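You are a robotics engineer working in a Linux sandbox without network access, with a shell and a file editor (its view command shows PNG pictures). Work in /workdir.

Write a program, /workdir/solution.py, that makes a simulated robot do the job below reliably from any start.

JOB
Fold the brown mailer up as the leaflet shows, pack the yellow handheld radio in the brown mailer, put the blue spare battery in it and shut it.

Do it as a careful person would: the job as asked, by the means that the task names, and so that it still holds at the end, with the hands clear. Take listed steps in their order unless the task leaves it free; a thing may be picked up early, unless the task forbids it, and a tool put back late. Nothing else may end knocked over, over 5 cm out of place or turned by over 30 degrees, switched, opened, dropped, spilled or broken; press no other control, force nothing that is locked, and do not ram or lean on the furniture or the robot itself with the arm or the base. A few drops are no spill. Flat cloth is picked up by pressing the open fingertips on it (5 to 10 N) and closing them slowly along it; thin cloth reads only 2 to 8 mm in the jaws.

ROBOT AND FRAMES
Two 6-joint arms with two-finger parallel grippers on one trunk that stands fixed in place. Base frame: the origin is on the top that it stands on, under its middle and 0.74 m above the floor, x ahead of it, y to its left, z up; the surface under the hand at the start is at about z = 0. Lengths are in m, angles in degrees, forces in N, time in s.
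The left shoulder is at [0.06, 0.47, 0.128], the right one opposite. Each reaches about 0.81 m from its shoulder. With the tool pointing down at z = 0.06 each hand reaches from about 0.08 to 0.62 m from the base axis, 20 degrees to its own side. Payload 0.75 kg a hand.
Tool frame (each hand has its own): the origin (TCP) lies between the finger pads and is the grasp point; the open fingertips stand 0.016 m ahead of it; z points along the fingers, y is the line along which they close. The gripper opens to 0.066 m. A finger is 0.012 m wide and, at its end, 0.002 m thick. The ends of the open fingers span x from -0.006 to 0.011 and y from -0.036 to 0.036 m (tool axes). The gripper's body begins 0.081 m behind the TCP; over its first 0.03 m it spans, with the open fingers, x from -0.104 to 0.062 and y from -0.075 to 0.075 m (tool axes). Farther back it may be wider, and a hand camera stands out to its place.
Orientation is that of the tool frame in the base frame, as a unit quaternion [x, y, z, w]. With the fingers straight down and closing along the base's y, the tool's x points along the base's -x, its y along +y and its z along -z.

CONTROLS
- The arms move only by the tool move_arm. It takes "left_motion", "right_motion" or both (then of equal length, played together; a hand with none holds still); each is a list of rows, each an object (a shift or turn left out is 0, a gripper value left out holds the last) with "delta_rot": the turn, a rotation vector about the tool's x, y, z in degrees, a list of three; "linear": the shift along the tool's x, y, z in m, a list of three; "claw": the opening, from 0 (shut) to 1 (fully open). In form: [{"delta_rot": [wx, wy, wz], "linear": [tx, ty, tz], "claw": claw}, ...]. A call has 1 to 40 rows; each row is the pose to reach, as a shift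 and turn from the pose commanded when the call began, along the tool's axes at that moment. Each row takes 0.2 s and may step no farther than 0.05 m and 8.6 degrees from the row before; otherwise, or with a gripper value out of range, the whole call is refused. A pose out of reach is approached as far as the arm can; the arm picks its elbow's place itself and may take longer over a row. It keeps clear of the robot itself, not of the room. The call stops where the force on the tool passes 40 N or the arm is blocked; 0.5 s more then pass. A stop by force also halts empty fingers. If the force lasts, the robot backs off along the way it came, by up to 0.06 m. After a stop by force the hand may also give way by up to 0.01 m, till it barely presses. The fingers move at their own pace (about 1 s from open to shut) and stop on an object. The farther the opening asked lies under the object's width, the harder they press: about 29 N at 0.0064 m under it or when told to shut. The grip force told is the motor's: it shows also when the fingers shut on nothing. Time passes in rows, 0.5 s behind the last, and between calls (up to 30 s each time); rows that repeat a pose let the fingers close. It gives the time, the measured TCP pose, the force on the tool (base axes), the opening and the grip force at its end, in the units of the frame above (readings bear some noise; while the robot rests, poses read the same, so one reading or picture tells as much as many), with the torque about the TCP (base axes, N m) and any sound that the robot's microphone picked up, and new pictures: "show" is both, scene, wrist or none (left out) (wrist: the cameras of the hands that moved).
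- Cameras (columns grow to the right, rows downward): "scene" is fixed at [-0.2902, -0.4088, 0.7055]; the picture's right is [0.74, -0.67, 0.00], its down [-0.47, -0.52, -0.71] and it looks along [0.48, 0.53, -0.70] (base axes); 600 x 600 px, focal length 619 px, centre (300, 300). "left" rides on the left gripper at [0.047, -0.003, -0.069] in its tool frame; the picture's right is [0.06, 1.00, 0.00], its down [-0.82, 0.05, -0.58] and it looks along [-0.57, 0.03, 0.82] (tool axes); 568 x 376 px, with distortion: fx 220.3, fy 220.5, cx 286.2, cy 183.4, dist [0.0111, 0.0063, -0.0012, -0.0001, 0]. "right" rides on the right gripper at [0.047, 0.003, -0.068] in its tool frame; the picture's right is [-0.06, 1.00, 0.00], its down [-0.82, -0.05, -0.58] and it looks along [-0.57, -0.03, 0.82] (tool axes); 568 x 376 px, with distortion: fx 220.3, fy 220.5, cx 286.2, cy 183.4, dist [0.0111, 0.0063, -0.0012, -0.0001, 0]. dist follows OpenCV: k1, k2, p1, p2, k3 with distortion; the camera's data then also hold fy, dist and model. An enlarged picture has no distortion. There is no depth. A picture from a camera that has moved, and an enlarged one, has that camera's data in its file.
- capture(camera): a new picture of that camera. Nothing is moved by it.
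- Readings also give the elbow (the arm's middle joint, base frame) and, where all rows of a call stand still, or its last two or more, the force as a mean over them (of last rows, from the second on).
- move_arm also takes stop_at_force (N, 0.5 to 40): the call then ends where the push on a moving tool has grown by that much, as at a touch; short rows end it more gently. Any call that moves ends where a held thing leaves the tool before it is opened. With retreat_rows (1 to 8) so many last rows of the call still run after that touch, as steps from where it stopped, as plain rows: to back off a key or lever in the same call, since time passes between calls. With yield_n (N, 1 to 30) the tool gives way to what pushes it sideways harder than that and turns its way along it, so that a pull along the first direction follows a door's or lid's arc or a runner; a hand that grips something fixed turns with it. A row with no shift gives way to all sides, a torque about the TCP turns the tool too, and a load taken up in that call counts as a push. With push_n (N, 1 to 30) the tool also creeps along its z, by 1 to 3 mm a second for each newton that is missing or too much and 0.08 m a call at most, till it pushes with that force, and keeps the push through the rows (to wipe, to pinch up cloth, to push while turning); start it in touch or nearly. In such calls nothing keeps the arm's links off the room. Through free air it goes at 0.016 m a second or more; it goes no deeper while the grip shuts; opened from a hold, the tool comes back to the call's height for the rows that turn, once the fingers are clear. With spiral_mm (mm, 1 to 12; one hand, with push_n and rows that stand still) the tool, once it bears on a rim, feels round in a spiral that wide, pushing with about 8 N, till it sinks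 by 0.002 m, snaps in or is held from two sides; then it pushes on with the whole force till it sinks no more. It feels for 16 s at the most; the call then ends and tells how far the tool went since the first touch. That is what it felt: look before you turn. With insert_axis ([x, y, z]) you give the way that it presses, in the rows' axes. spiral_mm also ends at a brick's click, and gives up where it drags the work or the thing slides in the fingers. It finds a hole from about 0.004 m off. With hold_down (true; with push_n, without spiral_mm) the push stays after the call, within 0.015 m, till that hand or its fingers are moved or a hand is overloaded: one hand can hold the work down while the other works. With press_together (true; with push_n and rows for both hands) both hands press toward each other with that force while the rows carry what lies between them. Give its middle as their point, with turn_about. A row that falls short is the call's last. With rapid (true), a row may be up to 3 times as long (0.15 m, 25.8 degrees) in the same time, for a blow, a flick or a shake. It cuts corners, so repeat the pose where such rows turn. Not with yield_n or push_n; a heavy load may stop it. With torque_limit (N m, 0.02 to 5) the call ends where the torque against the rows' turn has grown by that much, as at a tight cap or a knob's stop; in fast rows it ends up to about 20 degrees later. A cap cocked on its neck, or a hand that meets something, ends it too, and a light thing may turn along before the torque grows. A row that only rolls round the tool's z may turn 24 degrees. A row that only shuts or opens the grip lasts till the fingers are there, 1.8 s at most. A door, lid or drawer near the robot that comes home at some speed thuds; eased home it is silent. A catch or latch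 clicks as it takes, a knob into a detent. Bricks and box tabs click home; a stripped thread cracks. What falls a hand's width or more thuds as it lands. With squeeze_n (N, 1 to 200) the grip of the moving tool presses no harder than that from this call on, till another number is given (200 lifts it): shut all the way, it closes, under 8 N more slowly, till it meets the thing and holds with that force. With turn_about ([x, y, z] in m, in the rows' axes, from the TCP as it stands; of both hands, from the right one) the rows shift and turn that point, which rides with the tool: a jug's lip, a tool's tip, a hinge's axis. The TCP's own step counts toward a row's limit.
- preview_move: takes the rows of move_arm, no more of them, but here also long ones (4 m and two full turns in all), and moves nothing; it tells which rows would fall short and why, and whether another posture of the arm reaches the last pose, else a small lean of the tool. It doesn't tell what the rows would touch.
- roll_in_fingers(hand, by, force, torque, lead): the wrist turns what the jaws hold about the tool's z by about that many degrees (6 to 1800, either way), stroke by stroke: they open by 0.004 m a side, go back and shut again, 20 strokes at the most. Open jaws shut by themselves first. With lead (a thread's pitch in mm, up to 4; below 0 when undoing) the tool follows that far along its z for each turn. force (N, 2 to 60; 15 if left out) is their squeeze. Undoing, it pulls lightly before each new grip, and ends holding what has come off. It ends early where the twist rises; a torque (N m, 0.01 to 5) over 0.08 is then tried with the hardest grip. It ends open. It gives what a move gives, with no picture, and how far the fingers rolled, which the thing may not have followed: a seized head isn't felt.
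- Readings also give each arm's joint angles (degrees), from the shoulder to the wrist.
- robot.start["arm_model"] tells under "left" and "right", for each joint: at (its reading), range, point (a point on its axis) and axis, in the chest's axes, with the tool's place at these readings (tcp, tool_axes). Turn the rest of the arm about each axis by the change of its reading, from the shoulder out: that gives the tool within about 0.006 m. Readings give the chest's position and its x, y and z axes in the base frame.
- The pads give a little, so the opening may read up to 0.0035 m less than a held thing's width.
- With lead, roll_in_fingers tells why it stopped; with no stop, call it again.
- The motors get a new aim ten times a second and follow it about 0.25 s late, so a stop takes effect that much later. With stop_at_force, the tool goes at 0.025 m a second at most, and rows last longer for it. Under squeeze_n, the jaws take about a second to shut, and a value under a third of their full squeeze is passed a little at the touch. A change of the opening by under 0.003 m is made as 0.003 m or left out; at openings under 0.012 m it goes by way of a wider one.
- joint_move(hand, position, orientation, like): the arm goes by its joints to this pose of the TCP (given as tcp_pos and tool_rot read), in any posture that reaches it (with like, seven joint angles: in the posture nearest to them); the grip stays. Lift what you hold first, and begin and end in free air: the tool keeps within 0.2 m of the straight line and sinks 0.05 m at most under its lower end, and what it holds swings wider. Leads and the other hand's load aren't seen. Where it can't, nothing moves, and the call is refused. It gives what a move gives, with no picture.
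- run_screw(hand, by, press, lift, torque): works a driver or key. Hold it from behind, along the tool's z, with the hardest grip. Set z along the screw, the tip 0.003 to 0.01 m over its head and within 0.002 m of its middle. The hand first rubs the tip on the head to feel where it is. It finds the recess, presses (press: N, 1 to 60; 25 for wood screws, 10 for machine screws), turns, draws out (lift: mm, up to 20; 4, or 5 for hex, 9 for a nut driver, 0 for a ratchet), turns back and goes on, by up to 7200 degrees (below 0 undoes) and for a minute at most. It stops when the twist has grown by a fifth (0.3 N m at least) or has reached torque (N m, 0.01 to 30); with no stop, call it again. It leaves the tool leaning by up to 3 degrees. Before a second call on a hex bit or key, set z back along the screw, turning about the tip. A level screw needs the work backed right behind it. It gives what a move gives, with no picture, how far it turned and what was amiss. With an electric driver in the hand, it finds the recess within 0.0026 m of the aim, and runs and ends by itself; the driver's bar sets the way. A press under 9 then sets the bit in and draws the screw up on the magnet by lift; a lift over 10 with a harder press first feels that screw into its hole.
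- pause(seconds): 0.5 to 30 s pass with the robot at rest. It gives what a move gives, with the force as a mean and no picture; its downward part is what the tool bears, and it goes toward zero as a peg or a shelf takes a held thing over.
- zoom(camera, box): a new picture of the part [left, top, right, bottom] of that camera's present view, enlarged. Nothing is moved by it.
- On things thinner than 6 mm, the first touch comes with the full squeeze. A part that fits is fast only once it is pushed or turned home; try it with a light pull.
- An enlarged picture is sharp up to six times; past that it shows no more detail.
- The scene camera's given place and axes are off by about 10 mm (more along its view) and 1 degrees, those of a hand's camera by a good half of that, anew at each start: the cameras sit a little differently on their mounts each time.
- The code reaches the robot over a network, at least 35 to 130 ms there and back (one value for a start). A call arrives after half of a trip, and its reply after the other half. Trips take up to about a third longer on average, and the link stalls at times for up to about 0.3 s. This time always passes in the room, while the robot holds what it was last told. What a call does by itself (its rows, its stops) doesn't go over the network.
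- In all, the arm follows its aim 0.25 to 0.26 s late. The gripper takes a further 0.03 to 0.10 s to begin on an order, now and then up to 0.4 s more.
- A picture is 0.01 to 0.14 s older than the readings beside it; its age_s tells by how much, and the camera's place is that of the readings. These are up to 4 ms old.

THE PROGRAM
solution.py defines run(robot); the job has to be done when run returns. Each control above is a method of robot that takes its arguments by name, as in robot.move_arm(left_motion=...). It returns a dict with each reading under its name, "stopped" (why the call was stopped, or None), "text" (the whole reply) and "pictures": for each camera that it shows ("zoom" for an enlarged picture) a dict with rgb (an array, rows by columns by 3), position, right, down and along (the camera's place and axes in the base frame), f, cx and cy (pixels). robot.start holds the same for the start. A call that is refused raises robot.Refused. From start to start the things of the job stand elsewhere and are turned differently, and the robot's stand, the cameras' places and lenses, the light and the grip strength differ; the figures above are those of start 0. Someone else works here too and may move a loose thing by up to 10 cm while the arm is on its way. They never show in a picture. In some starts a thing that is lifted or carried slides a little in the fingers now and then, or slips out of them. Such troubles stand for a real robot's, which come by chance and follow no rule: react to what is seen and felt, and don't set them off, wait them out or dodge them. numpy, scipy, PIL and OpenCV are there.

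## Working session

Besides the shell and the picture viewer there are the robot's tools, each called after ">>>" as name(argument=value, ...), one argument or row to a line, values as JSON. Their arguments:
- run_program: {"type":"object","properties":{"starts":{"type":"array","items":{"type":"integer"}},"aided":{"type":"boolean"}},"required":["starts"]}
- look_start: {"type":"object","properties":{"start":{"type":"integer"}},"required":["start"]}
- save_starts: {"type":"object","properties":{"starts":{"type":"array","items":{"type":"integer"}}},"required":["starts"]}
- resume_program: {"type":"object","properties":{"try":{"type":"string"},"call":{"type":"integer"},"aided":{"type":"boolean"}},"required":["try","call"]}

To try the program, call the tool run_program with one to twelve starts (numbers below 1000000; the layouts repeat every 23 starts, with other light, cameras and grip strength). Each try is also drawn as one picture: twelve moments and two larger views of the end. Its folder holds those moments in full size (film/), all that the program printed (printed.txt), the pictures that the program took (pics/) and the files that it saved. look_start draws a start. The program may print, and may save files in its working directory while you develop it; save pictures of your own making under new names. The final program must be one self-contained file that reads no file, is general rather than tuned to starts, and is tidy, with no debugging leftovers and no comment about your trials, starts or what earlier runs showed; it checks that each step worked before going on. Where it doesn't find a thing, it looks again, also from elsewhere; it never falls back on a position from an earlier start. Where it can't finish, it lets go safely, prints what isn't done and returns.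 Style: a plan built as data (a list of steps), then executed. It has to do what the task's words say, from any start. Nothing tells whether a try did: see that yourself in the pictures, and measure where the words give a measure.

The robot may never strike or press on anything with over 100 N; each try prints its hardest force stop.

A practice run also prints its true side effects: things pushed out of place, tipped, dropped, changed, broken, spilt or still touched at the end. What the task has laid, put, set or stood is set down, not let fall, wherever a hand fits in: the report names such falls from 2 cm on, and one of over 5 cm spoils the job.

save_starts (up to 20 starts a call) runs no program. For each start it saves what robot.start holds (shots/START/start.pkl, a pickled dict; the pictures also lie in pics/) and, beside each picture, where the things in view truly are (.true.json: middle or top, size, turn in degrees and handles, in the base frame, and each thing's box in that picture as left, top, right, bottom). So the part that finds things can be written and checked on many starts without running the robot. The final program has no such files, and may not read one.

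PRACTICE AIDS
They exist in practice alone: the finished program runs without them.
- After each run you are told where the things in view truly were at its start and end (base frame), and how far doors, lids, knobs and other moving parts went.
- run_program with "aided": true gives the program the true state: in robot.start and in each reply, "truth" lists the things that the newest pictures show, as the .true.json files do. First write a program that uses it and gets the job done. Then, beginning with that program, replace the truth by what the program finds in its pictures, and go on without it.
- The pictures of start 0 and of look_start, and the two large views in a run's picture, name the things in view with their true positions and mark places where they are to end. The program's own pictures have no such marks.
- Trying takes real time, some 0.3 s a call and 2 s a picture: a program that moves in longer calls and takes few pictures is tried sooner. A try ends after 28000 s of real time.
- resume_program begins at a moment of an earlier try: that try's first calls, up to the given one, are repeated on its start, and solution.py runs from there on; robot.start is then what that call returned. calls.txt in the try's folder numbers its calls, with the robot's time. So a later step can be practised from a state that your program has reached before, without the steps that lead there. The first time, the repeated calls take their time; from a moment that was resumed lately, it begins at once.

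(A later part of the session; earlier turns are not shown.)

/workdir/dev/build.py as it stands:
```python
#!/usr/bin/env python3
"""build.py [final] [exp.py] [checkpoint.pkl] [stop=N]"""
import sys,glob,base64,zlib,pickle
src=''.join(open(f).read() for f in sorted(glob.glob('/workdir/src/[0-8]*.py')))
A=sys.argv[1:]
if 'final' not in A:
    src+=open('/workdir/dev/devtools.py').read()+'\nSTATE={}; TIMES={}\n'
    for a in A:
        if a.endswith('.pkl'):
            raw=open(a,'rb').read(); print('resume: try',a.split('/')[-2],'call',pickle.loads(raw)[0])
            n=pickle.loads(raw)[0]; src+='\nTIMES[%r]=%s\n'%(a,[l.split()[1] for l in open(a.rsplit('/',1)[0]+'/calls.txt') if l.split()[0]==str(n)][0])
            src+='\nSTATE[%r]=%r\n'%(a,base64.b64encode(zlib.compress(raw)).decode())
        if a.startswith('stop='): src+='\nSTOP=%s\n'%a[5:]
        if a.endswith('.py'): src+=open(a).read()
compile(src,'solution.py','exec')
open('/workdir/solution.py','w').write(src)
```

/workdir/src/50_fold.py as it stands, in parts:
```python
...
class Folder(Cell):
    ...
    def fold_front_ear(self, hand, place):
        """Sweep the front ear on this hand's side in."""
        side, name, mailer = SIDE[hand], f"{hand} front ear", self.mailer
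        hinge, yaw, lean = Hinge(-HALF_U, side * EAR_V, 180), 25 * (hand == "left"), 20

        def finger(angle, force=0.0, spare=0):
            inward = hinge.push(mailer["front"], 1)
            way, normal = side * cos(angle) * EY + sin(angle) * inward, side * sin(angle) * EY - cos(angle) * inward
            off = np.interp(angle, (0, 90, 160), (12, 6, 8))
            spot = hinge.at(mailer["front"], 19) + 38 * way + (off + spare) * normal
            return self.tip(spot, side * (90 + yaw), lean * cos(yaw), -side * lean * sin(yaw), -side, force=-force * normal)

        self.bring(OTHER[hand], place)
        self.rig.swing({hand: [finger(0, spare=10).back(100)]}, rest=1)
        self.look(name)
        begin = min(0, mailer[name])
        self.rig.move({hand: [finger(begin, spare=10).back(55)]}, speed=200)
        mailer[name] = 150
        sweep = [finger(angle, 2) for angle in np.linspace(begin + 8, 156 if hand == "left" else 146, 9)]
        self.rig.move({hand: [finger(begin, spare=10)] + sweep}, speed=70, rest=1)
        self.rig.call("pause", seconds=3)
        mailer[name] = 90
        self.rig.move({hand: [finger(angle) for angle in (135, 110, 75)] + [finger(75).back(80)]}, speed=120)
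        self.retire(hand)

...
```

```bash
cd /workdir && sed -n 110,200p runs/072_start57/log.txt | cut -c1-230
```

```text
== 5 fold the right front ear in call 144 t 218 > back=74 bat[96,-249,19,-92,0] mai[159,185,2,-14,0] front=88 Lbe=-1 Lfe=-10 lid=-48 Rbe=-1 Rfe=-10 tuck=1 rad[197,-249,21,-85,0]
145 slide<bring l[-57,50,32]e[-1,0,0]F[-2,8,13]w2 > mai[212,142,2,-1,0]
146 fold_front_ear~ r[-79,-163,109]e[-2,-3,-3]F[-1,-1,1]w0 > 
148 LOOK fold_front_ear [215. 138.   0.]->[213. 136.  -1.] back=73 lid=-48 Rfe=-11 113:160/250:543 > 
149 fold_front_ear r[-85,-143,67]e[-1,-4,-3]F[1,-3,0]w0 > 
150 fold_front_ear r[-32,-58,22]e[-4,2,0]F[-1,-7,0]w0 > mai[214,142,2,1,0] Rfe=168
152 fold_front_ear r[-22,-133,96]e[-1,-1,-3]F[0,0,-2]w0 > Rfe=96
153 retire<fold_front_ear~ r[3,-151,171]e[0,-1,1]F[-2,-5,-2]w66 > 
155 LOOK run<_run_code [213. 136.  -1.]->[215. 137.   0.] back=72 lid=-47 Rfe=97 265:431/341:526 > 
== 6 fold the right back ear in call 155 t 235 > 
156 slide<bring l[-57,51,32]e[-2,-1,0]F[-3,0,10]w2 > back=72 mai[218,134,2,-15,0]
157 take<fold_back_ear~ r[94,-184,110]e[2,-3,0]F[3,5,-1]w30 > 
159 LOOK take<fold_back_ear [220. 128. -15.]->[219. 129. -15.] back=72 lid=-49 Rbe=-2 162:451/317:494 > 
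160 take<fold_back_ear r[80,-151,73]e[1,-1,1]F[-1,-5,0]w30 > 
161 take<fold_back_ear r[66,-121,35]e[0,0,2]F[-1,-7,2]w2 > 
162 fold_back_ear r[26,-89,38]e[2,-2,-1]F[-1,-10,0]w6 > back=76 lid=-50 Rbe=85
163 fold_back_ear r[37,-61,34]e[-8,-5,-2]F[-1,-14,0]w3 > mai[216,132,2,-18,0] Rbe=147
165 fold_back_ear r[28,-88,41]e[-1,-1,-1]F[1,11,-1]w2 > back=72 mai[219,133,2,-16,1] Rbe=89
166 release<fold_back_ear r[49,-87,125]e[-1,0,-1]F[-2,-10,-3]w23 > back=70 Rbe=85
168 LOOK run<_run_code [219. 129. -15.]->[220. 128. -16.] back=70 lid=-50 Rbe=91 117:195/311:485 > 
== 7 fold the left front ear in call 168 t 261 > 
169 release<retire l[-60,77,111]e[0,-3,-1]F[0,-1,-3]w23 > front=86
170 retire<hold_front~ l[-41,142,170]e[0,-2,0]F[0,0,-3]w66 r[40,-143,170]e[-1,1,0]F[1,7,1]w66 > 
171 take<hold_front~ r[-68,-82,123]e[-1,2,-2]F[1,-6,-1]w33 > 
174 LOOK take<hold_front [220. 128. -16.]->[219. 129. -16.] front=83 back=69 lid=-48 246:383/125:294/214:469 > 
175 take<hold_front r[-61,-66,78]e[2,1,-1]F[0,-5,-1]w33 > 
176 take<hold_front r[-56,-49,31]e[1,1,0]F[1,-6,0]w2 > front=83
177 lean_front<hold_front r[-57,-48,31]e[-1,2,-1]F[-1,4,11]w2 > front=85
178 slide<bring r[-53,-49,31]e[3,1,-1]F[-1,5,9]w2 > mai[213,132,2,-11,0]
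179 fold_front_ear~ l[-76,161,112]e[1,2,-1]F[2,-3,1]w0 > 
181 LOOK fold_front_ear [210. 130. -10.]->[214. 129. -11.] back=68 lid=-50 Lfe=-10 92:149/327:563 > 
182 fold_front_ear l[-82,138,69]e[2,-1,0]F[1,0,2]w0 > 
183 fold_front_ear l[-33,56,24]e[1,0,1]F[4,3,3]w0 > mai[212,133,2,-9,0] Lfe=150
185 fold_front_ear l[-23,132,98]e[-2,1,-1]F[-1,0,-2]w0 > Lfe=86
186 retire<fold_front_ear~ l[-30,148,169]e[-2,1,-1]F[0,2,-3]w66 > 
188 LOOK run<_run_code [214. 129. -11.]->[212. 129. -10.] back=69 lid=-49 Lfe=96 241:395/310:521 > 
== 8 fold the left back ear in call 188 t 291 > 
189 take<fold_back_ear~ l[99,182,110]e[1,2,2]F[-5,0,0]w30 > 
191 LOOK take<fold_back_ear [212. 129. -10.]->[212. 128. -10.] back=69 lid=-49 Lbe=-1 110:415/310:521 > 
192 take<fold_back_ear l[81,153,73]e[0,2,3]F[3,0,2]w30 > 
193 take<fold_back_ear l[67,122,33]e[0,1,-1]F[2,2,4]w2 > 
194 fold_back_ear l[24,89,38]e[1,2,-1]F[-2,4,0]w6 > back=79 Lbe=85
195 fold_back_ear l[38,60,34]e[-6,4,-2]F[-5,6,1]w4 > mai[211,135,2,-7,0] Lbe=147
197 fold_back_ear l[30,87,42]e[0,0,-1]F[-4,2,0]w2 > back=72 mai[213,133,2,-9,1] Lbe=90
198 release<fold_back_ear l[50,88,127]e[0,0,2]F[0,0,-2]w23 > Lbe=85
200 LOOK run<_run_code [212. 128. -10.]->[214. 128.  -9.] back=70 lid=-51 Lbe=82 120:228/315:555 > 
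== 9 lift the right side call 200 t 316 > back=71 bat[96,-249,19,-92,0] mai[213,133,2,-9,0] front=85 Lbe=85 Lfe=86 lid=-51 Rbe=85 Rfe=96 tuck=1 rad[197,-249,21,-85,0]
201 slide<bring r[-61,-51,31]e[0,-2,-1]F[-1,-8,14]w2 > back=69 mai[215,140,2,-11,0]
202 release<retire r[-66,-79,108]e[1,-1,-4]F[0,6,-1]w23 > 
203 retire<lift_side~ l[-25,147,170]e[1,0,0]F[2,-3,2]w65 r[27,-151,170]e[1,-3,0]F[2,7,2]w66 > 
206 LOOK lift_side [220. 138. -10.]->[216. 135. -11.] front=83 back=69 lid=-51 240:381/267:414/398:511 > 
207 bear_down<lift_side~ l[1,43,21]e[1,0,2]F[1,-1,1]w0 > 
208 bear_down<lift_side l[0,41,4]e[0,-1,1]F[0,1,8]w0 > 
209 bear_down<lift_side l[0,42,4]e[0,0,0]F[2,0,15]w0 > 
210 approach<crack~ r[-2,-233,14]e[-2,2,1]F[0,1,2]w66 > 
213 crack<lift_side r[1,-225,1]e[1,0,1]F[-1,-15,0]w66 l[0,42,4]e[0,0,0]F[2,3,13]w0 > 
214 crack<lift_side r[1,-204,52]e[1,-2,-2]F[-1,-9,2]w66 > Rinner=19 Rtop=28
215 lift_side r[1,-221,6]e[1,-1,2]F[0,-7,1]w66 > Rinner=4 Rtop=8
216 lift_side r[2,-104,117]e[2,-3,-5]F[0,-8,-1]w66 > Rinner=14 Router=68 Rtop=23
217 lift_side r[2,-213,123]e[2,-2,-1]F[0,6,0]w66 > Rinner=6 Router=29 Rtop=10
218 release<lift_side l[1,47,89]e[1,-2,0]F[0,0,-2]w0 > 
221 LOOK run<_run_code [216. 135. -11.]->[216. 137. -11.] front=83 back=68 lid=-50 Router=29 Rtop=10 77:173/189:282/262:511 > 
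== 10 roll the right side over call 221 t 345 > 
222 take<steady~ l[53,88,132]e[0,1,-1]F[-4,2,-2]w30 > 
225 LOOK take<steady [216. 137. -11.]->[217. 136. -11.] front=82 back=69 lid=-51 Lbe=77 104:247/182:280/300:507 > 
226 take<steady l[45,89,85]e[3,2,1]F[1,0,1]w30 > 
227 take<steady l[37,89,32]e[2,1,-2]F[1,0,5]w2 > mai[217,142,2,-10,0] Lbe=90
228 steady<roll_side l[27,88,25]e[1,1,-1]F[3,-2,0]w2 > back=88
229 start_roll<roll_side r[1,-225,51]e[1,-3,0]F[0,0,2]w0 > Lbe=88
230 roll<start_roll r[0,-76,82]e[0,1,1]F[1,3,6]w27 > mai[213,146,2,-12,0] Lbe=91 Rbe=90 Rinner=14 Router=90 Rtop=28
232 LOOK roll_side [217. 136. -11.]->[214. 141. -12.]  66:142/172:430 > 
233 roll<crease_side r[4,-74,67]e[4,-4,-2]F[0,-4,9]w28 > Rfe=98 Router=88 Rtop=90
234 roll<crease_side r[4,-73,66]e[4,-3,5]F[1,-6,14]w27 > Rfe=101 Rinner=16 Router=90 Rtop=92
## Trouble with the step 'roll the right side over': the right inner wall has landed on something.
237 withdraw<recover r[3,-115,123]e[-1,0,0]F[-1,6,0]w27 > Rbe=86 Rfe=96 Rinner=6 Router=50 Rtop=53
238 withdraw<recover l[17,87,94]e[0,1,0]F[1,0,-3]w23 > back=74 Lbe=85
239 withdraw<recover~ l[14,87,222]e[0,1,-2]F[-1,0,-2]w23 > 
240 withdraw<recover~ r[-2,-209,225]e[0,1,1]F[0,0,-2]w27 > 
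241 recover~ l[-26,94,233]e[0,0,-2]F[2,-3,2]w65 r[20,-126,234]e[-1,1,-1]F[-2,-7,-3]w66 > 
244 LOOK recover [214. 141. -12.]->[214. 141. -12.] front=84 back=74 lid=-51 147:341/180:366/257:455 > 
245 retire<recover~ l[-30,146,170]e[1,-1,0]F[2,-2,2]w65 r[32,-146,170]e[1,0,0]F[-1,1,3]w66 > 
248 LOOK rolled [214. 141. -12.]->[213. 141. -12.] front=83 back=74 lid=-51 Router=51 Rtop=17 Rinner=47 212:393/242:396/315:437 OUTLINE+11149 > 
249 take<steady~ l[38,89,133]e[-2,1,1]F[-3,3,-1]w30 > 
252 LOOK take<steady [213. 141. -12.]->[214. 141. -12.] front=83 back=74 lid=-51 Lbe=79 107:254/246:394/313:435 > 
253 take<steady l[35,88,84]e[0,1,1]F[2,0,2]w30 > 
254 take<steady l[31,87,31]e[-1,-1,-2]F[1,-1,5]w2 > Lbe=89
255 steady<roll_side l[25,88,25]e[0,1,-2]F[3,-3,0]w2 > back=87
256 restart_roll<roll_side~ r[-1,-150,109]e[-1,0,-1]F[0,5,-1]w66 > 
257 restart_roll<roll_side r[0,-70,83]e[0,0,0]F[0,-6,1]w49 > Rbe=89 Router=83 Rtop=66
258 roll<restart_roll r[-1,-75,77]e[-1,0,-2]F[-1,-5,2]w26 > Rinner=8 Rtop=73
260 LOOK roll_side [214. 141. -12.]->[216. 141. -11.]  36:124/172:452 > 
```

```bash
cd /workdir && for d in runs/07[0-2]_start* runs/06[5-8]_start*; do echo -n "${d##*/}: "; grep -h "^== 9 " $d/log.txt | grep -o "back=[-0-9]*\|front=[-0-9]*\|[LR][fb]e=[-0-9]*" | tr '\n' ' '; grep -h "fold_front_ear" $d/log.txt | grep -o "Rfe=[-0-9]*" | tr '\n' ' '; echo; done
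```

```text
070_start15: 
071_start102: back=71 front=86 Lbe=86 Lfe=86 Rbe=85 Rfe=98 Rfe=-11 Rfe=171 Rfe=98 
071_start46: back=70 front=86 Lbe=86 Lfe=86 Rbe=85 Rfe=97 Rfe=-13 Rfe=169 Rfe=97 
071_start47: back=71 front=86 Lbe=86 Lfe=86 Rbe=85 Rfe=98 Rfe=-11 Rfe=170 Rfe=98 
071_start49: back=70 front=86 Lbe=86 Lfe=86 Rbe=86 Rfe=97 Rfe=-10 Rfe=169 Rfe=97 
071_start50: back=71 front=85 Lbe=85 Lfe=87 Rbe=85 Rfe=98 Rfe=-14 Rfe=170 Rfe=98 
071_start53: back=72 front=86 Lbe=85 Lfe=87 Rbe=86 Rfe=98 Rfe=-12 Rfe=171 Rfe=98 
072_start57: back=71 front=85 Lbe=85 Lfe=86 Rbe=85 Rfe=96 Rfe=-11 Rfe=168 Rfe=96 
072_start60: back=70 front=85 Lbe=86 Lfe=87 Rbe=85 Rfe=97 Rfe=-10 Rfe=169 Rfe=97 
072_start64: back=72 front=86 Lbe=86 Lfe=86 Rbe=84 Rfe=96 Rfe=-12 Rfe=168 Rfe=96 
072_start66: back=71 front=86 Lbe=85 Lfe=86 Rbe=85 Rfe=98 Rfe=-11 Rfe=170 Rfe=98 
072_start67: back=71 front=86 Lbe=86 Lfe=87 Rbe=86 Rfe=98 Rfe=-11 Rfe=170 Rfe=98 
072_start68: back=70 front=85 Lbe=85 Lfe=86 Rbe=84 Rfe=98 Rfe=-11 Rfe=170 Rfe=98 
065_start8: 
066_start15: 
067_start8: 
068_start15: 
```

```bash
cd /workdir && for d in runs/07[1-2]_start*; do echo "--- ${d##*/}"; awk '/^== 10/,/^== 11/' $d/log.txt | grep "start_roll\|LOOK roll_side\|crease_side\|roll<roll_side" | head -6 | cut -c1-200; done
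```

```text
--- 071_start102
203 start_roll<roll_side r[4,-225,49]e[4,-3,-2]F[0,0,2]w0 > 
204 roll<start_roll r[-1,-77,80]e[-1,0,-1]F[-1,0,7]w27 > mai[219,141,2,-13,0] Lbe=92 Rbe=91 Rinner=24 Router=90 Rtop=21
206 LOOK roll_side [220. 136. -11.]->[220. 143. -13.]  66:170/181:446 > 
207 roll<crease_side r[3,-74,66]e[3,-3,-3]F[0,-4,11]w28 > Rinner=28 Rtop=90
208 roll<crease_side r[3,-75,54]e[3,-4,-7]F[-1,-2,5]w28 > mai[218,139,2,-12,0] Rfe=92 Rinner=47 Rtop=99
209 roll<roll_side r[4,-62,10]e[4,-1,-2]F[0,-7,2]w31 > Rbe=89 Rfe=90 Rinner=62
--- 071_start46
201 start_roll<roll_side r[1,-221,52]e[1,1,1]F[0,-1,2]w0 > 
202 roll<start_roll r[-4,-74,84]e[-4,2,3]F[-1,4,5]w28 > mai[220,141,2,-13,0] Lbe=92 Rbe=90 Rinner=32 Router=90 Rtop=24
204 LOOK roll_side [219. 139. -11.]->[217. 142. -13.]  54:124/167:392 > 
205 roll<crease_side r[1,-72,64]e[1,-1,-5]F[0,-3,6]w28 > Rfe=99 Rtop=84
206 roll<crease_side r[1,-73,53]e[1,-3,-8]F[0,-2,5]w28 > Rfe=92 Rinner=40 Rtop=99
207 roll<roll_side r[0,-62,13]e[0,0,2]F[0,-8,1]w32 > Rfe=90 Rinner=60
--- 071_start47
200 start_roll<roll_side r[1,-222,51]e[1,0,0]F[-1,0,2]w0 > 
201 roll<start_roll r[-4,-75,84]e[-4,2,3]F[0,1,6]w27 > mai[216,143,2,-13,0] Lbe=92 Rbe=90 Rinner=31 Router=90 Rtop=18
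203 LOOK roll_side [217. 137. -12.]->[215. 143. -13.]  38:112/166:393 > 
204 roll<crease_side r[1,-72,66]e[1,-2,-3]F[2,-4,8]w28 > Rfe=101 Rtop=83
205 roll<crease_side r[1,-72,55]e[1,-2,-6]F[1,1,6]w28 > Rfe=93 Rinner=43 Rtop=99
206 roll<roll_side r[0,-63,11]e[0,-1,0]F[1,-8,1]w32 > Rfe=90 Rinner=63
--- 071_start49
201 start_roll<roll_side r[1,-224,50]e[1,-2,-1]F[0,-2,1]w0 > 
202 roll<start_roll r[-2,-75,82]e[-2,2,1]F[0,3,6]w28 > mai[219,145,2,-14,0] Lbe=93 Rbe=90 Rinner=26 Router=90 Rtop=28
204 LOOK roll_side [221. 139. -11.]->[218. 143. -14.]  45:117/240:473 > 
205 roll<crease_side r[6,-72,65]e[6,-1,-4]F[1,-3,7]w28 > Rfe=99 Rinner=28 Rtop=87
206 roll<crease_side r[5,-73,54]e[5,-3,-7]F[1,-1,6]w28 > Rfe=93 Rinner=44 Rtop=99
207 roll<roll_side r[3,-62,11]e[3,0,-1]F[0,-7,1]w32 > Rfe=91 Rinner=62
--- 071_start50
201 start_roll<roll_side r[0,-223,51]e[0,-1,0]F[-1,-1,2]w0 > 
202 roll<start_roll r[-3,-75,83]e[-3,2,2]F[0,2,5]w28 > mai[216,143,2,-12,0] Rbe=90 Rinner=32 Router=90 Rtop=20
204 LOOK roll_side [220. 136. -11.]->[217. 139. -12.]  63:149/170:364 > 
205 roll<crease_side r[0,-72,66]e[0,-2,-3]F[0,-4,7]w28 > Rfe=100 Rtop=82
206 roll<crease_side r[0,-72,57]e[0,-2,-4]F[0,2,7]w28 > Rfe=89 Rinner=39 Rtop=98
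207 roll<roll_side r[0,-63,12]e[0,-1,0]F[0,-6,1]w32 > Rinner=63
--- 071_start53
203 start_roll<roll_side r[2,-222,51]e[2,0,0]F[1,0,2]w0 > 
204 roll<start_roll r[-2,-77,81]e[-2,0,0]F[-1,2,5]w27 > mai[227,142,2,-12,0] Rbe=90 Rinner=24 Router=90 Rtop=20
206 LOOK roll_side [218. 139. -11.]->[218. 144. -12.]  47:125/305:503 > 
207 roll<crease_side r[0,-73,66]e[0,-3,-3]F[0,-4,8]w28 > Rinner=27 Rtop=89
208 roll<crease_side r[-1,-74,54]e[-1,-4,-7]F[1,2,6]w28 > Rfe=91 Rinner=50 Rtop=99
209 roll<roll_side r[1,-63,11]e[1,-1,-1]F[0,-7,1]w32 > Rinner=63
--- 072_start57
229 start_roll<roll_side r[1,-225,51]e[1,-3,0]F[0,0,2]w0 > Lbe=88
230 roll<start_roll r[0,-76,82]e[0,1,1]F[1,3,6]w27 > mai[213,146,2,-12,0] Lbe=91 Rbe=90 Rinner=14 Router=90 Rtop=28
232 LOOK roll_side [217. 136. -11.]->[214. 141. -12.]  66:142/172:430 > 
233 roll<crease_side r[4,-74,67]e[4,-4,-2]F[0,-4,9]w28 > Rfe=98 Router=88 Rtop=90
234 roll<crease_side r[4,-73,66]e[4,-3,5]F[1,-6,14]w27 > Rfe=101 Rinner=16 Router=90 Rtop=92
256 restart_roll<roll_side~ r[-1,-150,109]e[-1,0,-1]F[0,5,-1]w66 > 
--- 072_start60
202 start_roll<roll_side r[0,-222,50]e[0,0,-1]F[-1,-1,1]w0 > 
203 roll<start_roll r[-5,-76,81]e[-5,0,0]F[-1,3,6]w27 > mai[216,147,2,-13,0] Lbe=93 Rbe=90 Rinner=17 Router=90 Rtop=28
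205 LOOK roll_side [215. 138. -10.]->[213. 144. -13.]  56:140/203:483 > 
206 roll<crease_side r[2,-74,64]e[2,-4,-4]F[1,-6,8]w28 > Rinner=19 Rtop=97
207 roll<crease_side r[1,-74,52]e[1,-4,-9]F[0,-1,5]w28 > Rfe=92 Rinner=49 Rtop=99
208 roll<roll_side r[1,-62,11]e[1,0,0]F[1,-6,2]w32 > Rfe=90 Rinner=62
--- 072_start64
204 start_roll<roll_side r[3,-226,49]e[3,-4,-2]F[0,-2,2]w0 > 
205 roll<start_roll r[0,-75,82]e[0,2,0]F[1,3,7]w28 > mai[206,142,2,-14,0] Lbe=93 Rbe=90 Rinner=24 Router=90 Rtop=25
207 LOOK roll_side [218. 137. -11.]->[216. 143. -13.]  56:156/219:359 > 
208 roll<crease_side r[6,-74,64]e[6,-3,-5]F[1,-4,8]w28 > Rfe=98 Rtop=90
209 roll<crease_side r[5,-74,52]e[5,-4,-9]F[1,-1,5]w28 > Rfe=92 Rinner=49 Rtop=99
210 roll<roll_side r[4,-64,11]e[4,-2,-1]F[0,-6,0]w32 > Rfe=90 Rinner=63
--- 072_start66
202 start_roll<roll_side r[2,-226,53]e[2,-4,2]F[1,-1,1]w0 > 
203 roll<start_roll r[0,-76,85]e[0,1,4]F[0,2,5]w28 > mai[208,141,2,-12,0] Lbe=91 Rbe=90 Rinner=12 Router=90 Rtop=29
205 LOOK roll_side [213. 138. -10.]->[207. 142. -12.]  37:100/230:480 > 
206 roll<crease_side r[7,-74,67]e[7,-4,-2]F[1,-3,7]w28 > Rinner=14 Rtop=91
207 roll<crease_side r[8,-73,65]e[8,-3,4]F[2,-5,12]w28 > Rfe=101
238 restart_roll<roll_side~ r[1,-151,109]e[1,-1,-1]F[2,5,-1]w66 > 
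--- 072_start67
232 start_roll<roll_side r[0,-222,50]e[0,0,-1]F[-1,-1,2]w0 > 
233 roll<start_roll r[-3,-74,82]e[-3,3,1]F[1,3,6]w27 > mai[215,148,2,-12,0] Lbe=92 Rbe=90 Rinner=38 Router=90 Rtop=16
235 LOOK roll_side [216. 141. -10.]->[211. 147. -13.]  70:165/237:355 > 
236 roll<crease_side r[6,-72,62]e[6,-1,-7]F[2,-4,6]w27 > Rtop=84
237 roll<crease_side r[5,-73,53]e[5,-3,-8]F[2,-2,4]w28 > front=88 Rfe=89 Rinner=41 Rtop=98
238 roll<roll_side r[0,-61,11]e[0,1,-1]F[0,-6,1]w32 > Rinner=61
--- 072_start68
201 start_roll<roll_side r[1,-222,51]e[1,0,0]F[0,0,2]w0 > 
202 roll<start_roll r[-2,-76,81]e[-2,0,0]F[1,0,4]w28 > mai[211,153,2,-20,0] Lbe=100 Rbe=90 Rinner=13 Router=90 Rtop=17
204 LOOK roll_side [216. 138. -11.]->[206. 154. -21.]  70:148/248:459 > 
205 roll<crease_side r[9,-71,66]e[9,0,-3]F[2,-4,9]w28 > mai[205,161,2,-26,0] Lbe=105 Rfe=96 Rinner=15 Rtop=96
206 roll<crease_side r[6,-70,55]e[6,0,-6]F[1,1,5]w28 > Rfe=90 Rinner=49 Rtop=98
207 roll<roll_side r[1,-60,14]e[1,2,2]F[2,-7,3]w32 > mai[204,159,2,-25,0] Rinner=64
```

```bash
cd /workdir && sed -n 200,244p runs/072_start57/log.txt | grep -v "withdraw\|take<\|retire" | cut -c1-200; echo; awk '/^== 10/,0' runs/072_start66/log.txt | grep -v "withdraw\|take<\|retire\|recover" | cut -c1-200; head -17 runs/072_start57/log.txt | tail -2;  grep calib runs/072_start*/log.txt | grep -v "<\|~" | cut -c1-250
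```

```text
260 LOOK roll_side [214. 141. -12.]->[216. 141. -11.]  36:124/172:452 > 
261 roll<crease_side r[-4,-71,68]e[-4,0,-1]F[-1,-3,8]w28 > Rfe=103 Rinner=12 Rtop=91
262 roll<crease_side r[-3,-68,65]e[-3,2,4]F[-1,-1,11]w28 > Rfe=112 Rinner=15 Router=88
## Trouble with the step 'roll the right side over': the right inner wall has landed on something.
269 recover~ l[-24,92,234]e[1,-2,-1]F[3,-2,2]w66 r[18,-125,235]e[-1,2,0]F[-2,-7,-4]w66 > 
272 LOOK recover [216. 141. -11.]->[215. 141. -11.] front=83 back=74 lid=-51 146:316/180:371/257:455 > 
276 LOOK rolled [215. 141. -11.]->[215. 141. -11.] front=83 back=74 lid=-51 Router=50 Rtop=22 Rinner=43 219:395/238:393/313:437 OUTLINE+11687 > 
283 steady<roll_side l[25,87,26]e[0,-1,0]F[2,-2,5]w2 > back=87 mai[215,146,2,-10,0]
284 restart_roll<roll_side~ r[0,-150,108]e[0,0,-2]F[1,4,-1]w66 > 
285 restart_roll<roll_side r[0,-71,82]e[0,-1,-1]F[-1,-6,0]w49 > Rbe=89 Router=83 Rtop=66
286 roll<restart_roll r[-2,-75,76]e[-2,-1,-3]F[0,-6,0]w26 > Rinner=9 Rtop=74
288 LOOK roll_side [215. 141. -11.]->[216. 141. -11.]  34:122/182:450 > 
289 roll<crease_side r[-4,-71,67]e[-4,-1,-2]F[-2,-4,8]w28 > Rfe=99 Rinner=14 Rtop=90
290 roll<crease_side r[-4,-68,65]e[-4,2,4]F[-1,1,12]w28 > Rfe=107 Rinner=16 Router=87
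## Trouble with the step 'roll the right side over': the right inner wall has landed on something.
297 recover~ l[-23,96,237]e[0,1,2]F[2,-1,2]w66 r[18,-125,235]e[0,1,0]F[-2,-7,-2]w66 > 
300 LOOK recover [216. 141. -11.]->[216. 141. -11.] front=84 back=74 lid=-51 152:346/183:370/251:453 > 
304 LOOK rolled [216. 141. -11.]->[216. 141. -11.] front=83 back=74 lid=-51 Router=50 Rtop=22 Rinner=42 227:400/245:395/313:434 OUTLINE+11153 > 
311 steady<roll_side l[25,88,26]e[0,0,-1]F[4,-2,-1]w2 > back=87 mai[217,146,2,-10,0]
312 restart_roll<roll_side~ r[0,-149,109]e[0,1,-1]F[0,5,0]w66 > 
313 restart_roll<roll_side r[0,-72,82]e[0,-2,-1]F[-1,-6,2]w50 > Rbe=89 Rinner=8 Router=82 Rtop=67
314 roll<restart_roll r[0,-77,77]e[0,-2,-2]F[0,-6,1]w27 > Rtop=74
316 LOOK roll_side [216. 141. -11.]->[218. 141. -10.]  36:123/178:450 > 
317 roll<crease_side r[-4,-70,67]e[-4,0,-2]F[-2,-3,9]w28 > Rfe=107 Rinner=12 Router=85 Rtop=91
318 roll<crease_side r[-4,-67,65]e[-4,3,4]F[-1,-2,12]w28 > Rfe=116 Rinner=14 Router=88
## Trouble with the step 'roll the right side over': the right inner wall has landed on something.
== end call 318 t 473.2 back=87 bat[96,-249,19,-92,0] mai[217,146,2,-10,0] front=86 Lbe=89 Lfe=86 lid=-51 Rbe=89 Rfe=116 Rinner=14 Router=88 Rtop=90 tuck=1 rad[197,-249,21,-85,0]

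== 10 roll the right side over call 194 t 312 > 
201 steady<roll_side l[24,87,25]e[-1,-1,-2]F[3,-2,0]w2 > back=88 mai[211,137,2,-9,0]
202 start_roll<roll_side r[2,-226,53]e[2,-4,2]F[1,-1,1]w0 > 
203 roll<start_roll r[0,-76,85]e[0,1,4]F[0,2,5]w28 > mai[208,141,2,-12,0] Lbe=91 Rbe=90 Rinner=12 Router=90 Rtop=29
205 LOOK roll_side [213. 138. -10.]->[207. 142. -12.]  37:100/230:480 > 
206 roll<crease_side r[7,-74,67]e[7,-4,-2]F[1,-3,7]w28 > Rinner=14 Rtop=91
207 roll<crease_side r[8,-73,65]e[8,-3,4]F[2,-5,12]w28 > Rfe=101
## Trouble with the step 'roll the right side over': the right inner wall has landed on something.
221 LOOK rolled [207. 141. -12.]->[207. 142. -12.] front=84 back=73 lid=-51 Router=50 Rtop=25 Rinner=36 225:378/253:375/273:457 OUTLINE+11423 > 
228 lean_front<hold_front l[-57,51,31]e[-1,1,-1]F[-1,1,9]w2 > 
229 slide<bring l[-59,50,31]e[-2,0,-1]F[-2,1,12]w2 > back=71 mai[218,137,2,-10,0]
230 release<take l[-64,80,111]e[-2,0,-1]F[-1,0,-2]w23 > 
237 steady<roll_side l[27,88,25]e[2,0,-1]F[2,-2,3]w2 > back=88
238 restart_roll<roll_side~ r[1,-151,109]e[1,-1,-1]F[2,5,-1]w66 > 
239 restart_roll<roll_side r[2,-70,81]e[2,0,-2]F[0,-7,0]w50 > Rbe=89 Router=85 Rtop=66
240 roll<restart_roll r[1,-75,77]e[1,-1,-2]F[0,-6,1]w27 > Rinner=8 Router=83 Rtop=74
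242 LOOK roll_side [218. 137. -10.]->[219. 137.  -9.]  20:108/241:480 > 
243 roll<crease_side r[-2,-71,68]e[-2,-1,-1]F[-2,-2,8]w28 > Rfe=104 Rinner=11 Rtop=92
244 roll<crease_side r[-2,-68,65]e[-2,2,4]F[-1,-1,12]w28 > Rfe=114 Rinner=13 Router=88
## Trouble with the step 'roll the right side over': the right inner wall has landed on something.
258 LOOK rolled [217. 137. -10.]->[217. 137. -10.] front=84 back=74 lid=-51 Router=50 Rtop=24 Rinner=36 234:388/244:364/290:464 OUTLINE+11435 > 
265 steady<roll_side l[26,88,26]e[1,1,0]F[3,-1,2]w2 > back=87
266 restart_roll<roll_side~ r[1,-150,109]e[1,0,-1]F[1,5,0]w66 > 
267 restart_roll<roll_side r[0,-70,83]e[0,0,0]F[0,-6,0]w49 > Rbe=89 Router=83 Rtop=66
268 roll<restart_roll r[0,-76,76]e[0,-2,-3]F[0,-5,1]w27 > Rinner=8 Router=81 Rtop=76
270 LOOK roll_side [218. 137. -10.]->[218. 138.  -9.]  19:90/238:480 > 
271 roll<crease_side r[-2,-74,67]e[-2,-3,-2]F[0,-3,8]w30 > Rfe=105 Rinner=10 Router=83 Rtop=92
272 roll<crease_side r[-2,-69,66]e[-2,1,5]F[0,-1,12]w28 > Rfe=116 Rinner=12 Router=88
## Trouble with the step 'roll the right side over': the right inner wall has landed on something.
286 LOOK rolled [217. 137.  -9.]->[218. 138.  -9.] front=84 back=74 lid=-52 Router=50 Rtop=24 Rinner=38 229:399/226:358/292:467 OUTLINE+12338 > 
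293 steady<roll_side l[25,88,25]e[0,1,-2]F[3,-3,0]w2 > back=87 mai[219,136,2,-8,0]
294 restart_roll<roll_side~ r[0,-149,110]e[0,1,0]F[0,5,-1]w66 > 
295 restart_roll<roll_side r[0,-72,83]e[0,-2,0]F[-1,-5,0]w50 > Rbe=88 Router=81 Rtop=66
296 roll<restart_roll r[-1,-76,76]e[-1,-1,-3]F[-1,-6,0]w27 > Rinner=8 Rtop=75
298 LOOK roll_side [218. 137.  -9.]->[218. 138.  -7.]  21:105/233:477 > 
299 roll<crease_side r[-3,-71,68]e[-3,-1,-1]F[-2,-2,9]w28 > Rfe=107 Rinner=10 Router=85 Rtop=92
300 roll<crease_side r[-3,-68,65]e[-3,2,4]F[-1,-1,12]w28 > Rfe=117 Rinner=12 Router=89
## Trouble with the step 'roll the right side over': the right inner wall has landed on something.
== end call 300 t 451.7 back=87 bat[70,-240,19,-95,0] mai[218,137,2,-8,0] front=86 Lbe=88 Lfe=86 lid=-52 Rbe=89 Rfe=117 Rinner=12 Router=89 Rtop=91 tuck=1 rad[170,-246,21,-88,0]
307 finish~ l[18,244,204]e[-2,-2,0]F[3,-1,2]w23 r[119,-505,203]e[0,2,-1]F[3,2,2]w29 > 
## LEFT 13
calib [160. 104. -32.] 438:517/319:405/284:407/206:283/128:219/260:393/250:349/298:359/251:335/234:285/201:264/205:322/261:348 [-0.2, -0.2, -0.4, 3.3, -0.8, -2.8] [1.1, 0.2, -0.2, -4.2, 0.4, 0.3]
== 1 lay the blank ready call 29 t 50 > 
runs/072_start57/log.txt:4 calibrate l[-4,89,219]e[0,-2,0]F[-4,1,-1]w66 > bat[96,-249,19,-92,0] mai[159,108,2,-32,0] rad[197,-249,21,-85,0]
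runs/072_start57/log.txt:6 calibrate l[-29,122,142]e[2,0,1]F[4,-2,1]w66 > 
runs/072_start57/log.txt:8 calibrate l[-25,108,127]e[0,1,0]F[4,0,1]w66 > 
runs/072_start57/log.txt:10 calibrate l[-57,86,89]e[-1,1,0]F[-1,2,-1]w66 > 
runs/072_start57/log.txt:12 calibrate l[45,197,80]e[-1,1,-1]F[-5,-1,0]w66 > 
runs/072_start57/log.txt:14 calibrate l[-79,82,69]e[-1,2,-1]F[0,0,2]w66 > 
runs/072_start57/log.txt:17 calibrate r[80,-44,218]e[0,-1,-1]F[1,-8,-4]w66 > 
runs/072_start57/log.txt:19 calibrate r[83,-70,139]e[-1,-1,-2]F[-1,6,2]w66 > 
runs/072_start57/log.txt:21 calibrate r[78,-55,126]e[1,-1,-1]F[0,5,0]w66 > 
runs/072_start57/log.txt:23 calibrate r[46,-77,89]e[1,-2,0]F[3,-7,-1]w66 > 
runs/072_start57/log.txt:25 calibrate r[190,-31,81]e[1,0,-1]F[-3,-8,0]w66 > 
runs/072_start57/log.txt:27 calibrate r[34,-91,69]e[1,1,-1]F[2,-1,1]w66 > 
runs/072_start57/log.txt:calib [160. 104. -32.] 438:517/319:405/284:407/206:283/128:219/260:393/250:349/298:359/251:335/234:285/201:264/205:322/261:348 [-0.2, -0.2, -0.4, 3.3, -0.8, -2.8] [1.1, 0.2, -0.2, -4.2, 0.4, 0.3]
runs/072_start60/log.txt:4 calibrate l[42,81,219]e[1,0,0]F[-1,3,-2]w66 > bat[35,-221,19,-93,0] mai[156,147,2,-2,0] rad[136,-223,21,-86,0]
runs/072_start60/log.txt:6 calibrate l[33,114,140]e[1,0,-1]F[2,-2,2]w66 > 
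runs/072_start60/log.txt:8 calibrate l[34,96,126]e[0,0,-1]F[4,-2,2]w66 > 
runs/072_start60/log.txt:10 calibrate l[-1,96,89]e[2,1,0]F[0,4,-3]w66 > 
runs/072_start60/log.txt:12 calibrate l[141,141,82]e[0,-1,0]F[-4,2,1]w66 > 
runs/072_start60/log.txt:14 calibrate l[-24,101,69]e[0,1,-1]F[1,0,2]w66 > 
runs/072_start60/log.txt:17 calibrate r[45,-78,218]e[-3,-1,-1]F[-3,-9,-4]w66 > 
runs/072_start60/log.txt:19 calibrate r[36,-104,140]e[0,0,0]F[1,6,0]w66 > 
runs/072_start60/log.txt:21 calibrate r[34,-89,125]e[-1,0,-2]F[2,7,0]w66 > 
runs/072_start60/log.txt:23 calibrate r[-4,-91,89]e[1,-2,0]F[-1,-9,0]w66 > 
runs/072_start60/log.txt:25 calibrate r[143,-125,81]e[1,0,-1]F[-6,-7,-1]w66 > 
runs/072_start60/log.txt:27 calibrate r[-25,-100,71]e[-2,-1,0]F[1,-6,1]w66 > 
runs/072_start60/log.txt:calib [153. 146.  -2.] 478:517/378:431/260:395/211:288/162:235/236:374/235:348/323:386/288:390/197:290/175:250/247:369/231:355 [-1.2, -0.2, -0.3, 3.8, 1.2, 2.0] [1.4, 0.3, 0.1, -3.8, 0.2, -4.9]
runs/072_start64/log.txt:4 calibrate l[75,76,217]e[0,1,-2]F[0,0,1]w66 > bat[229,-187,19,179,0] mai[105,148,2,2,0] rad[231,-288,21,-174,0]
runs/072_start64/log.txt:6 calibrate l[60,102,140]e[0,1,-1]F[2,-3,1]w66 > 
runs/072_start64/log.txt:8 calibrate l[60,88,126]e[0,0,0]F[1,-2,1]w66 > 
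runs/072_start64/log.txt:10 calibrate l[24,91,89]e[0,1,0]F[0,3,-1]w66 > 
runs/072_start64/log.txt:12 calibrate l[169,127,81]e[-1,0,0]F[-3,1,-1]w66 > 
runs/072_start64/log.txt:14 calibrate l[3,102,69]e[1,2,-1]F[1,-1,1]w66 > 
runs/072_start64/log.txt:17 calibrate r[54,-78,219]e[-3,4,0]F[-2,-5,-1]w66 > 
runs/072_start64/log.txt:19 calibrate r[47,-114,140]e[0,0,-1]F[1,6,0]w66 > 
runs/072_start64/log.txt:21 calibrate r[49,-96,125]e[1,0,-2]F[2,6,0]w66 > 
runs/072_start64/log.txt:23 calibrate r[13,-95,90]e[1,0,1]F[0,-9,-1]w66 > 
runs/072_start64/log.txt:25 calibrate r[156,-143,82]e[1,-1,1]F[-5,-7,-1]w66 > 
runs/072_start64/log.txt:27 calibrate r[-8,-102,71]e[0,-1,0]F[1,-5,0]w66 > 
runs/072_start64/log.txt:calib [116. 148.   3.] 460:517/346:380/268:377/204:262/155:240/271:366/247:313/330:399/276:375/206:266/154:224/250:361/249:323 [-0.7, 0.1, -0.7, 1.6, -1.2, 1.4] [-0.2, -0.0, -0.3, 1.8, -3.5, -0.9]
runs/072_start66/log.txt:4 calibrate l[66,65,222]e[2,0,3]F[-1,3,-2]w66 > bat[70,-240,19,-95,0] mai[131,160,2,16,0] rad[170,-246,21,-88,0]
runs/072_start66/log.txt:6 calibrate l[74,90,140]e[0,-1,-1]F[1,-2,2]w66 > 
runs/072_start66/log.txt:8 calibrate l[77,73,126]e[2,0,-1]F[2,-2,1]w66 > 
runs/072_start66/log.txt:10 calibrate l[42,83,90]e[1,0,1]F[2,3,-1]w66 > 
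runs/072_start66/log.txt:12 calibrate l[193,79,82]e[0,-1,1]F[-4,2,0]w66 > 
runs/072_start66/log.txt:14 calibrate l[22,95,68]e[-1,0,-3]F[0,-2,1]w66 > 
runs/072_start66/log.txt:17 calibrate r[21,-88,220]e[0,1,1]F[-5,-8,-4]w66 > 
runs/072_start66/log.txt:19 calibrate r[11,-110,140]e[0,1,-1]F[4,7,1]w66 > 
runs/072_start66/log.txt:21 calibrate r[14,-100,125]e[1,-1,-1]F[2,4,0]w66 > 
runs/072_start66/log.txt:23 calibrate r[-20,-92,89]e[1,0,0]F[-2,-8,-1]w66 > 
runs/072_start66/log.txt:25 calibrate r[108,-170,80]e[0,-1,-2]F[-7,-5,0]w66 > 
runs/072_start66/log.txt:27 calibrate r[-45,-92,69]e[0,-2,-2]F[0,-5,-1]w66 > 
runs/072_start66/log.txt:calib [132. 160.  16.] 406:517/346:383/290:373/222:267/188:259/230:356/255:325/318:392/298:393/217:271/123:225/265:372/254:347 [-0.3, -0.3, -0.1, 0.2, 0.9, 0.9] [-0.3, -0.3, -0.3, 1.3, -0.2, -1.2]
runs/072_start67/log.txt:4 calibrate l[40,80,221]e[1,-3,2]F[-2,2,-1]w66 > bat[99,-246,19,-89,0] mai[154,99,2,-4,0]
runs/072_start67/log.txt:6 calibrate l[35,116,140]e[0,-1,0]F[2,-3,1]w66 > rad[199,-240,21,-82,0]
runs/072_start67/log.txt:8 calibrate l[39,101,127]e[0,0,0]F[2,-3,1]w66 > 
runs/072_start67/log.txt:10 calibrate l[2,101,89]e[1,2,0]F[0,4,-2]w66 > 
runs/072_start67/log.txt:12 calibrate l[144,150,81]e[0,1,-1]F[-5,2,0]w66 > 
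runs/072_start67/log.txt:14 calibrate l[-19,106,71]e[0,1,0]F[2,0,2]w66 > 
runs/072_start67/log.txt:17 calibrate r[46,-75,218]e[-4,1,-1]F[-2,-6,-2]w66 > 
runs/072_start67/log.txt:19 calibrate r[52,-111,141]e[0,1,0]F[1,4,-1]w66 > 
runs/072_start67/log.txt:21 calibrate r[53,-97,126]e[-1,0,-1]F[1,5,0]w66 > 
runs/072_start67/log.txt:23 calibrate r[19,-97,88]e[0,0,-1]F[0,-6,0]w66 > 
runs/072_start67/log.txt:25 calibrate r[168,-124,81]e[1,-1,0]F[-4,-5,1]w66 > 
runs/072_start67/log.txt:27 calibrate r[-5,-103,72]e[-1,1,1]F[0,-3,1]w66 > 
runs/072_start67/log.txt:calib [150.  96.  -4.] 359:517/385:424/267:388/218:286/157:230/261:372/249:343/352:397/275:393/192:271/145:247/268:372/255:331 [-0.5, -0.4, 0.1, 2.7, 0.9, 4.5] [-0.6, -0.5, -0.0, 0.0, 3.3, -4.4]
runs/072_start68/log.txt:4 calibrate l[57,72,219]e[1,-1,0]F[-1,3,-3]w66 > bat[238,-321,19,-18,0] mai[157,115,2,9,0] rad[265,-223,21,-11,0]
runs/072_start68/log.txt:6 calibrate l[54,103,140]e[1,1,0]F[2,-3,1]w66 > 
runs/072_start68/log.txt:8 calibrate l[49,89,126]e[0,1,0]F[4,-2,1]w66 > 
runs/072_start68/log.txt:10 calibrate l[15,95,89]e[1,-1,0]F[1,4,-1]w66 > 
runs/072_start68/log.txt:12 calibrate l[164,112,82]e[0,-1,0]F[-4,1,1]w66 > 
runs/072_start68/log.txt:14 calibrate l[-6,105,71]e[0,1,0]F[2,0,1]w66 > 
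runs/072_start68/log.txt:17 calibrate r[32,-84,218]e[0,1,-1]F[-4,-6,-2]w66 > 
runs/072_start68/log.txt:19 calibrate r[19,-124,141]e[1,0,0]F[3,5,0]w66 > 
runs/072_start68/log.txt:21 calibrate r[21,-105,127]e[-1,1,0]F[2,3,1]w66 > 
runs/072_start68/log.txt:23 calibrate r[-18,-96,89]e[0,0,0]F[-2,-7,-1]w66 > 
runs/072_start68/log.txt:25 calibrate r[120,-160,80]e[-1,-1,-1]F[-6,-4,-1]w66 > 
runs/072_start68/log.txt:27 calibrate r[-37,-99,71]e[0,1,0]F[0,-4,1]w66 > 
runs/072_start68/log.txt:calib [152. 115.   9.] 432:517/388:441/277:392/194:282/184:256/253:378/245:339/395:429/290:404/233:301/161:228/280:371/282:353 [-0.7, -0.8, 0.6, 2.2, 1.3, -0.3] [-1.4, -0.5, 0.7, 3.7, 1.4, -2.4]
```

```bash
cd /workdir && cp -r src tmp/src_v7 && sed -i 's/156 if hand == "left" else 146, 9)/156 if hand == "left" else 128, 9)/' src/50_fold.py && python3 dev/build.py runs/072_start57/ck_5.pkl runs/072_start66/ck_5.pkl stop=12
```

```text
resume: try 072_start57 call 144
resume: try 072_start66 call 117
```

>>> resume_program(
  try="072_start57",
  call=144,
  aided=true,
)

```text
start 57: the program ran to its end; ended at 392 s after 109 calls; force stops 0; side effects: none; picture: runs/073_start57/film.png
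truly, at the start (base frame, m): brown mailer middle [0.159, 0.108, 0.002], turned -122.0 degrees; yellow handheld radio middle [0.197, -0.249, 0.021], turned -85.0 degrees; brown mailer inside top [0.162, 0.106, 0.003], turned -122.0 degrees; blue spare battery middle [0.096, -0.249, 0.019], turned -92.0 degrees; brown mailer left lid wing middle [0.359, 0.106, 0.002], turned to 0.0 degrees (shut 90.0, open 0.0); brown mailer lid middle [0.304, 0.018, 0.002], turned to -0.0 degrees (shut 90.0, open 0.0); brown mailer left back ear middle [0.29, 0.158, 0.002], turned to 0.0 degrees (shut 90.0, open 0.0); brown mailer tuck flap middle [0.373, -0.025, 0.002], turned to -0.0 degrees (shut 90.0, open 0.0); brown mailer back wall middle [0.232, 0.062, 0.002], turned to -0.0 degrees (shut 90.0, open 0.0); brown mailer right lid wing middle [0.25, -0.07, 0.002], turned to 0.0 degrees (shut 90.0, open 0.0); mailer leaflet middle [0.578, 0.13, 0.133], turned -89.0 degrees; brown mailer left outer wall middle [0.224, 0.213, 0.002], turned to -0.0 degrees (shut 90.0, open 0.0); brown mailer right back ear middle [0.172, -0.031, 0.002], turned to 0.0 degrees (shut 90.0, open 0.0); brown mailer left wall top middle [0.243, 0.244, 0.002], turned to 0.0 degrees (shut 90.0, open 0.0); brown mailer left inner wall middle [0.261, 0.273, 0.002], turned to 0.0 degrees (shut 90.0, open 0.0); black job board middle [0.141, -0.248, 0.012], turned -88.0 degrees
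truly, at the end (base frame, m): brown mailer middle [0.21, 0.142, 0.002], turned -100.0 degrees; yellow handheld radio middle [0.197, -0.249, 0.021], turned -85.0 degrees; brown mailer inside top [0.214, 0.141, 0.003], turned -100.0 degrees; blue spare battery middle [0.096, -0.249, 0.019], turned -92.0 degrees; brown mailer right lid wing middle [0.287, 0.023, 0.099], turned to 0.3 degrees (shut 90.0, open 0.0); brown mailer right wall top middle [0.194, 0.056, 0.067], turned to 90.7 degrees (shut 90.0, open 0.0); brown mailer left lid wing middle [0.324, 0.226, 0.099], turned to 0.2 degrees (shut 90.0, open 0.0); brown mailer left front ear middle [0.196, 0.236, 0.033], turned to 85.7 degrees (shut 90.0, open 0.0); brown mailer right back ear middle [0.225, 0.05, 0.033], turned to 89.5 degrees (shut 90.0, open 0.0); brown mailer right outer wall middle [0.194, 0.053, 0.034], turned to 89.6 degrees (shut 90.0, open 0.0); brown mailer right inner wall middle [0.195, 0.06, 0.035], turned to 88.7 degrees (shut 90.0, open 0.0); brown mailer left back ear middle [0.257, 0.224, 0.033], turned to 86.2 degrees (shut 90.0, open 0.0); brown mailer right front ear middle [0.164, 0.062, 0.033], turned to 89.5 degrees (shut 90.0, open 0.0); brown mailer left wall top middle [0.239, 0.299, 0.002], turned to -0.0 degrees (shut 90.0, open 0.0); brown mailer left outer wall middle [0.233, 0.264, 0.002], turned to 0.0 degrees (shut 90.0, open 0.0); brown mailer left inner wall middle [0.245, 0.334, 0.002], turned to -0.0 degrees (shut 90.0, open 0.0)
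truly, parts that move: brown mailer left lid wing turns from 90 (shut) to 0 (open) degrees: 0 at the start, 0 to 0.2 on the way, 0.2 at the end; brown mailer lid turns from 90 (shut) to 0 (open) degrees: -0 at the start, -97.6 to 82.2 on the way, -51.3 at the end; brown mailer left back ear turns from 90 (shut) to 0 (open) degrees: 0 at the start, -8.2 to 148.4 on the way, 86.2 at the end; brown mailer tuck flap turns from 90 (shut) to 0 (open) degrees: -0 at the start, -0 to 9.2 on the way, 0.8 at the end; brown mailer back wall turns from 90 (shut) to 0 (open) degrees: -0 at the start, -0.1 to 140.2 on the way, 88.8 at the end; brown mailer right lid wing turns from 90 (shut) to 0 (open) degrees: 0 at the start, 0 to 0.4 on the way, 0.3 at the end; brown mailer left outer wall turns from 90 (shut) to 0 (open) degrees: -0 at the start, -0 to 0.7 on the way, 0 at the end; brown mailer right back ear turns from 90 (shut) to 0 (open) degrees: 0 at the start, -8.2 to 146.6 on the way, 89.5 at the end
LEFT 11
```

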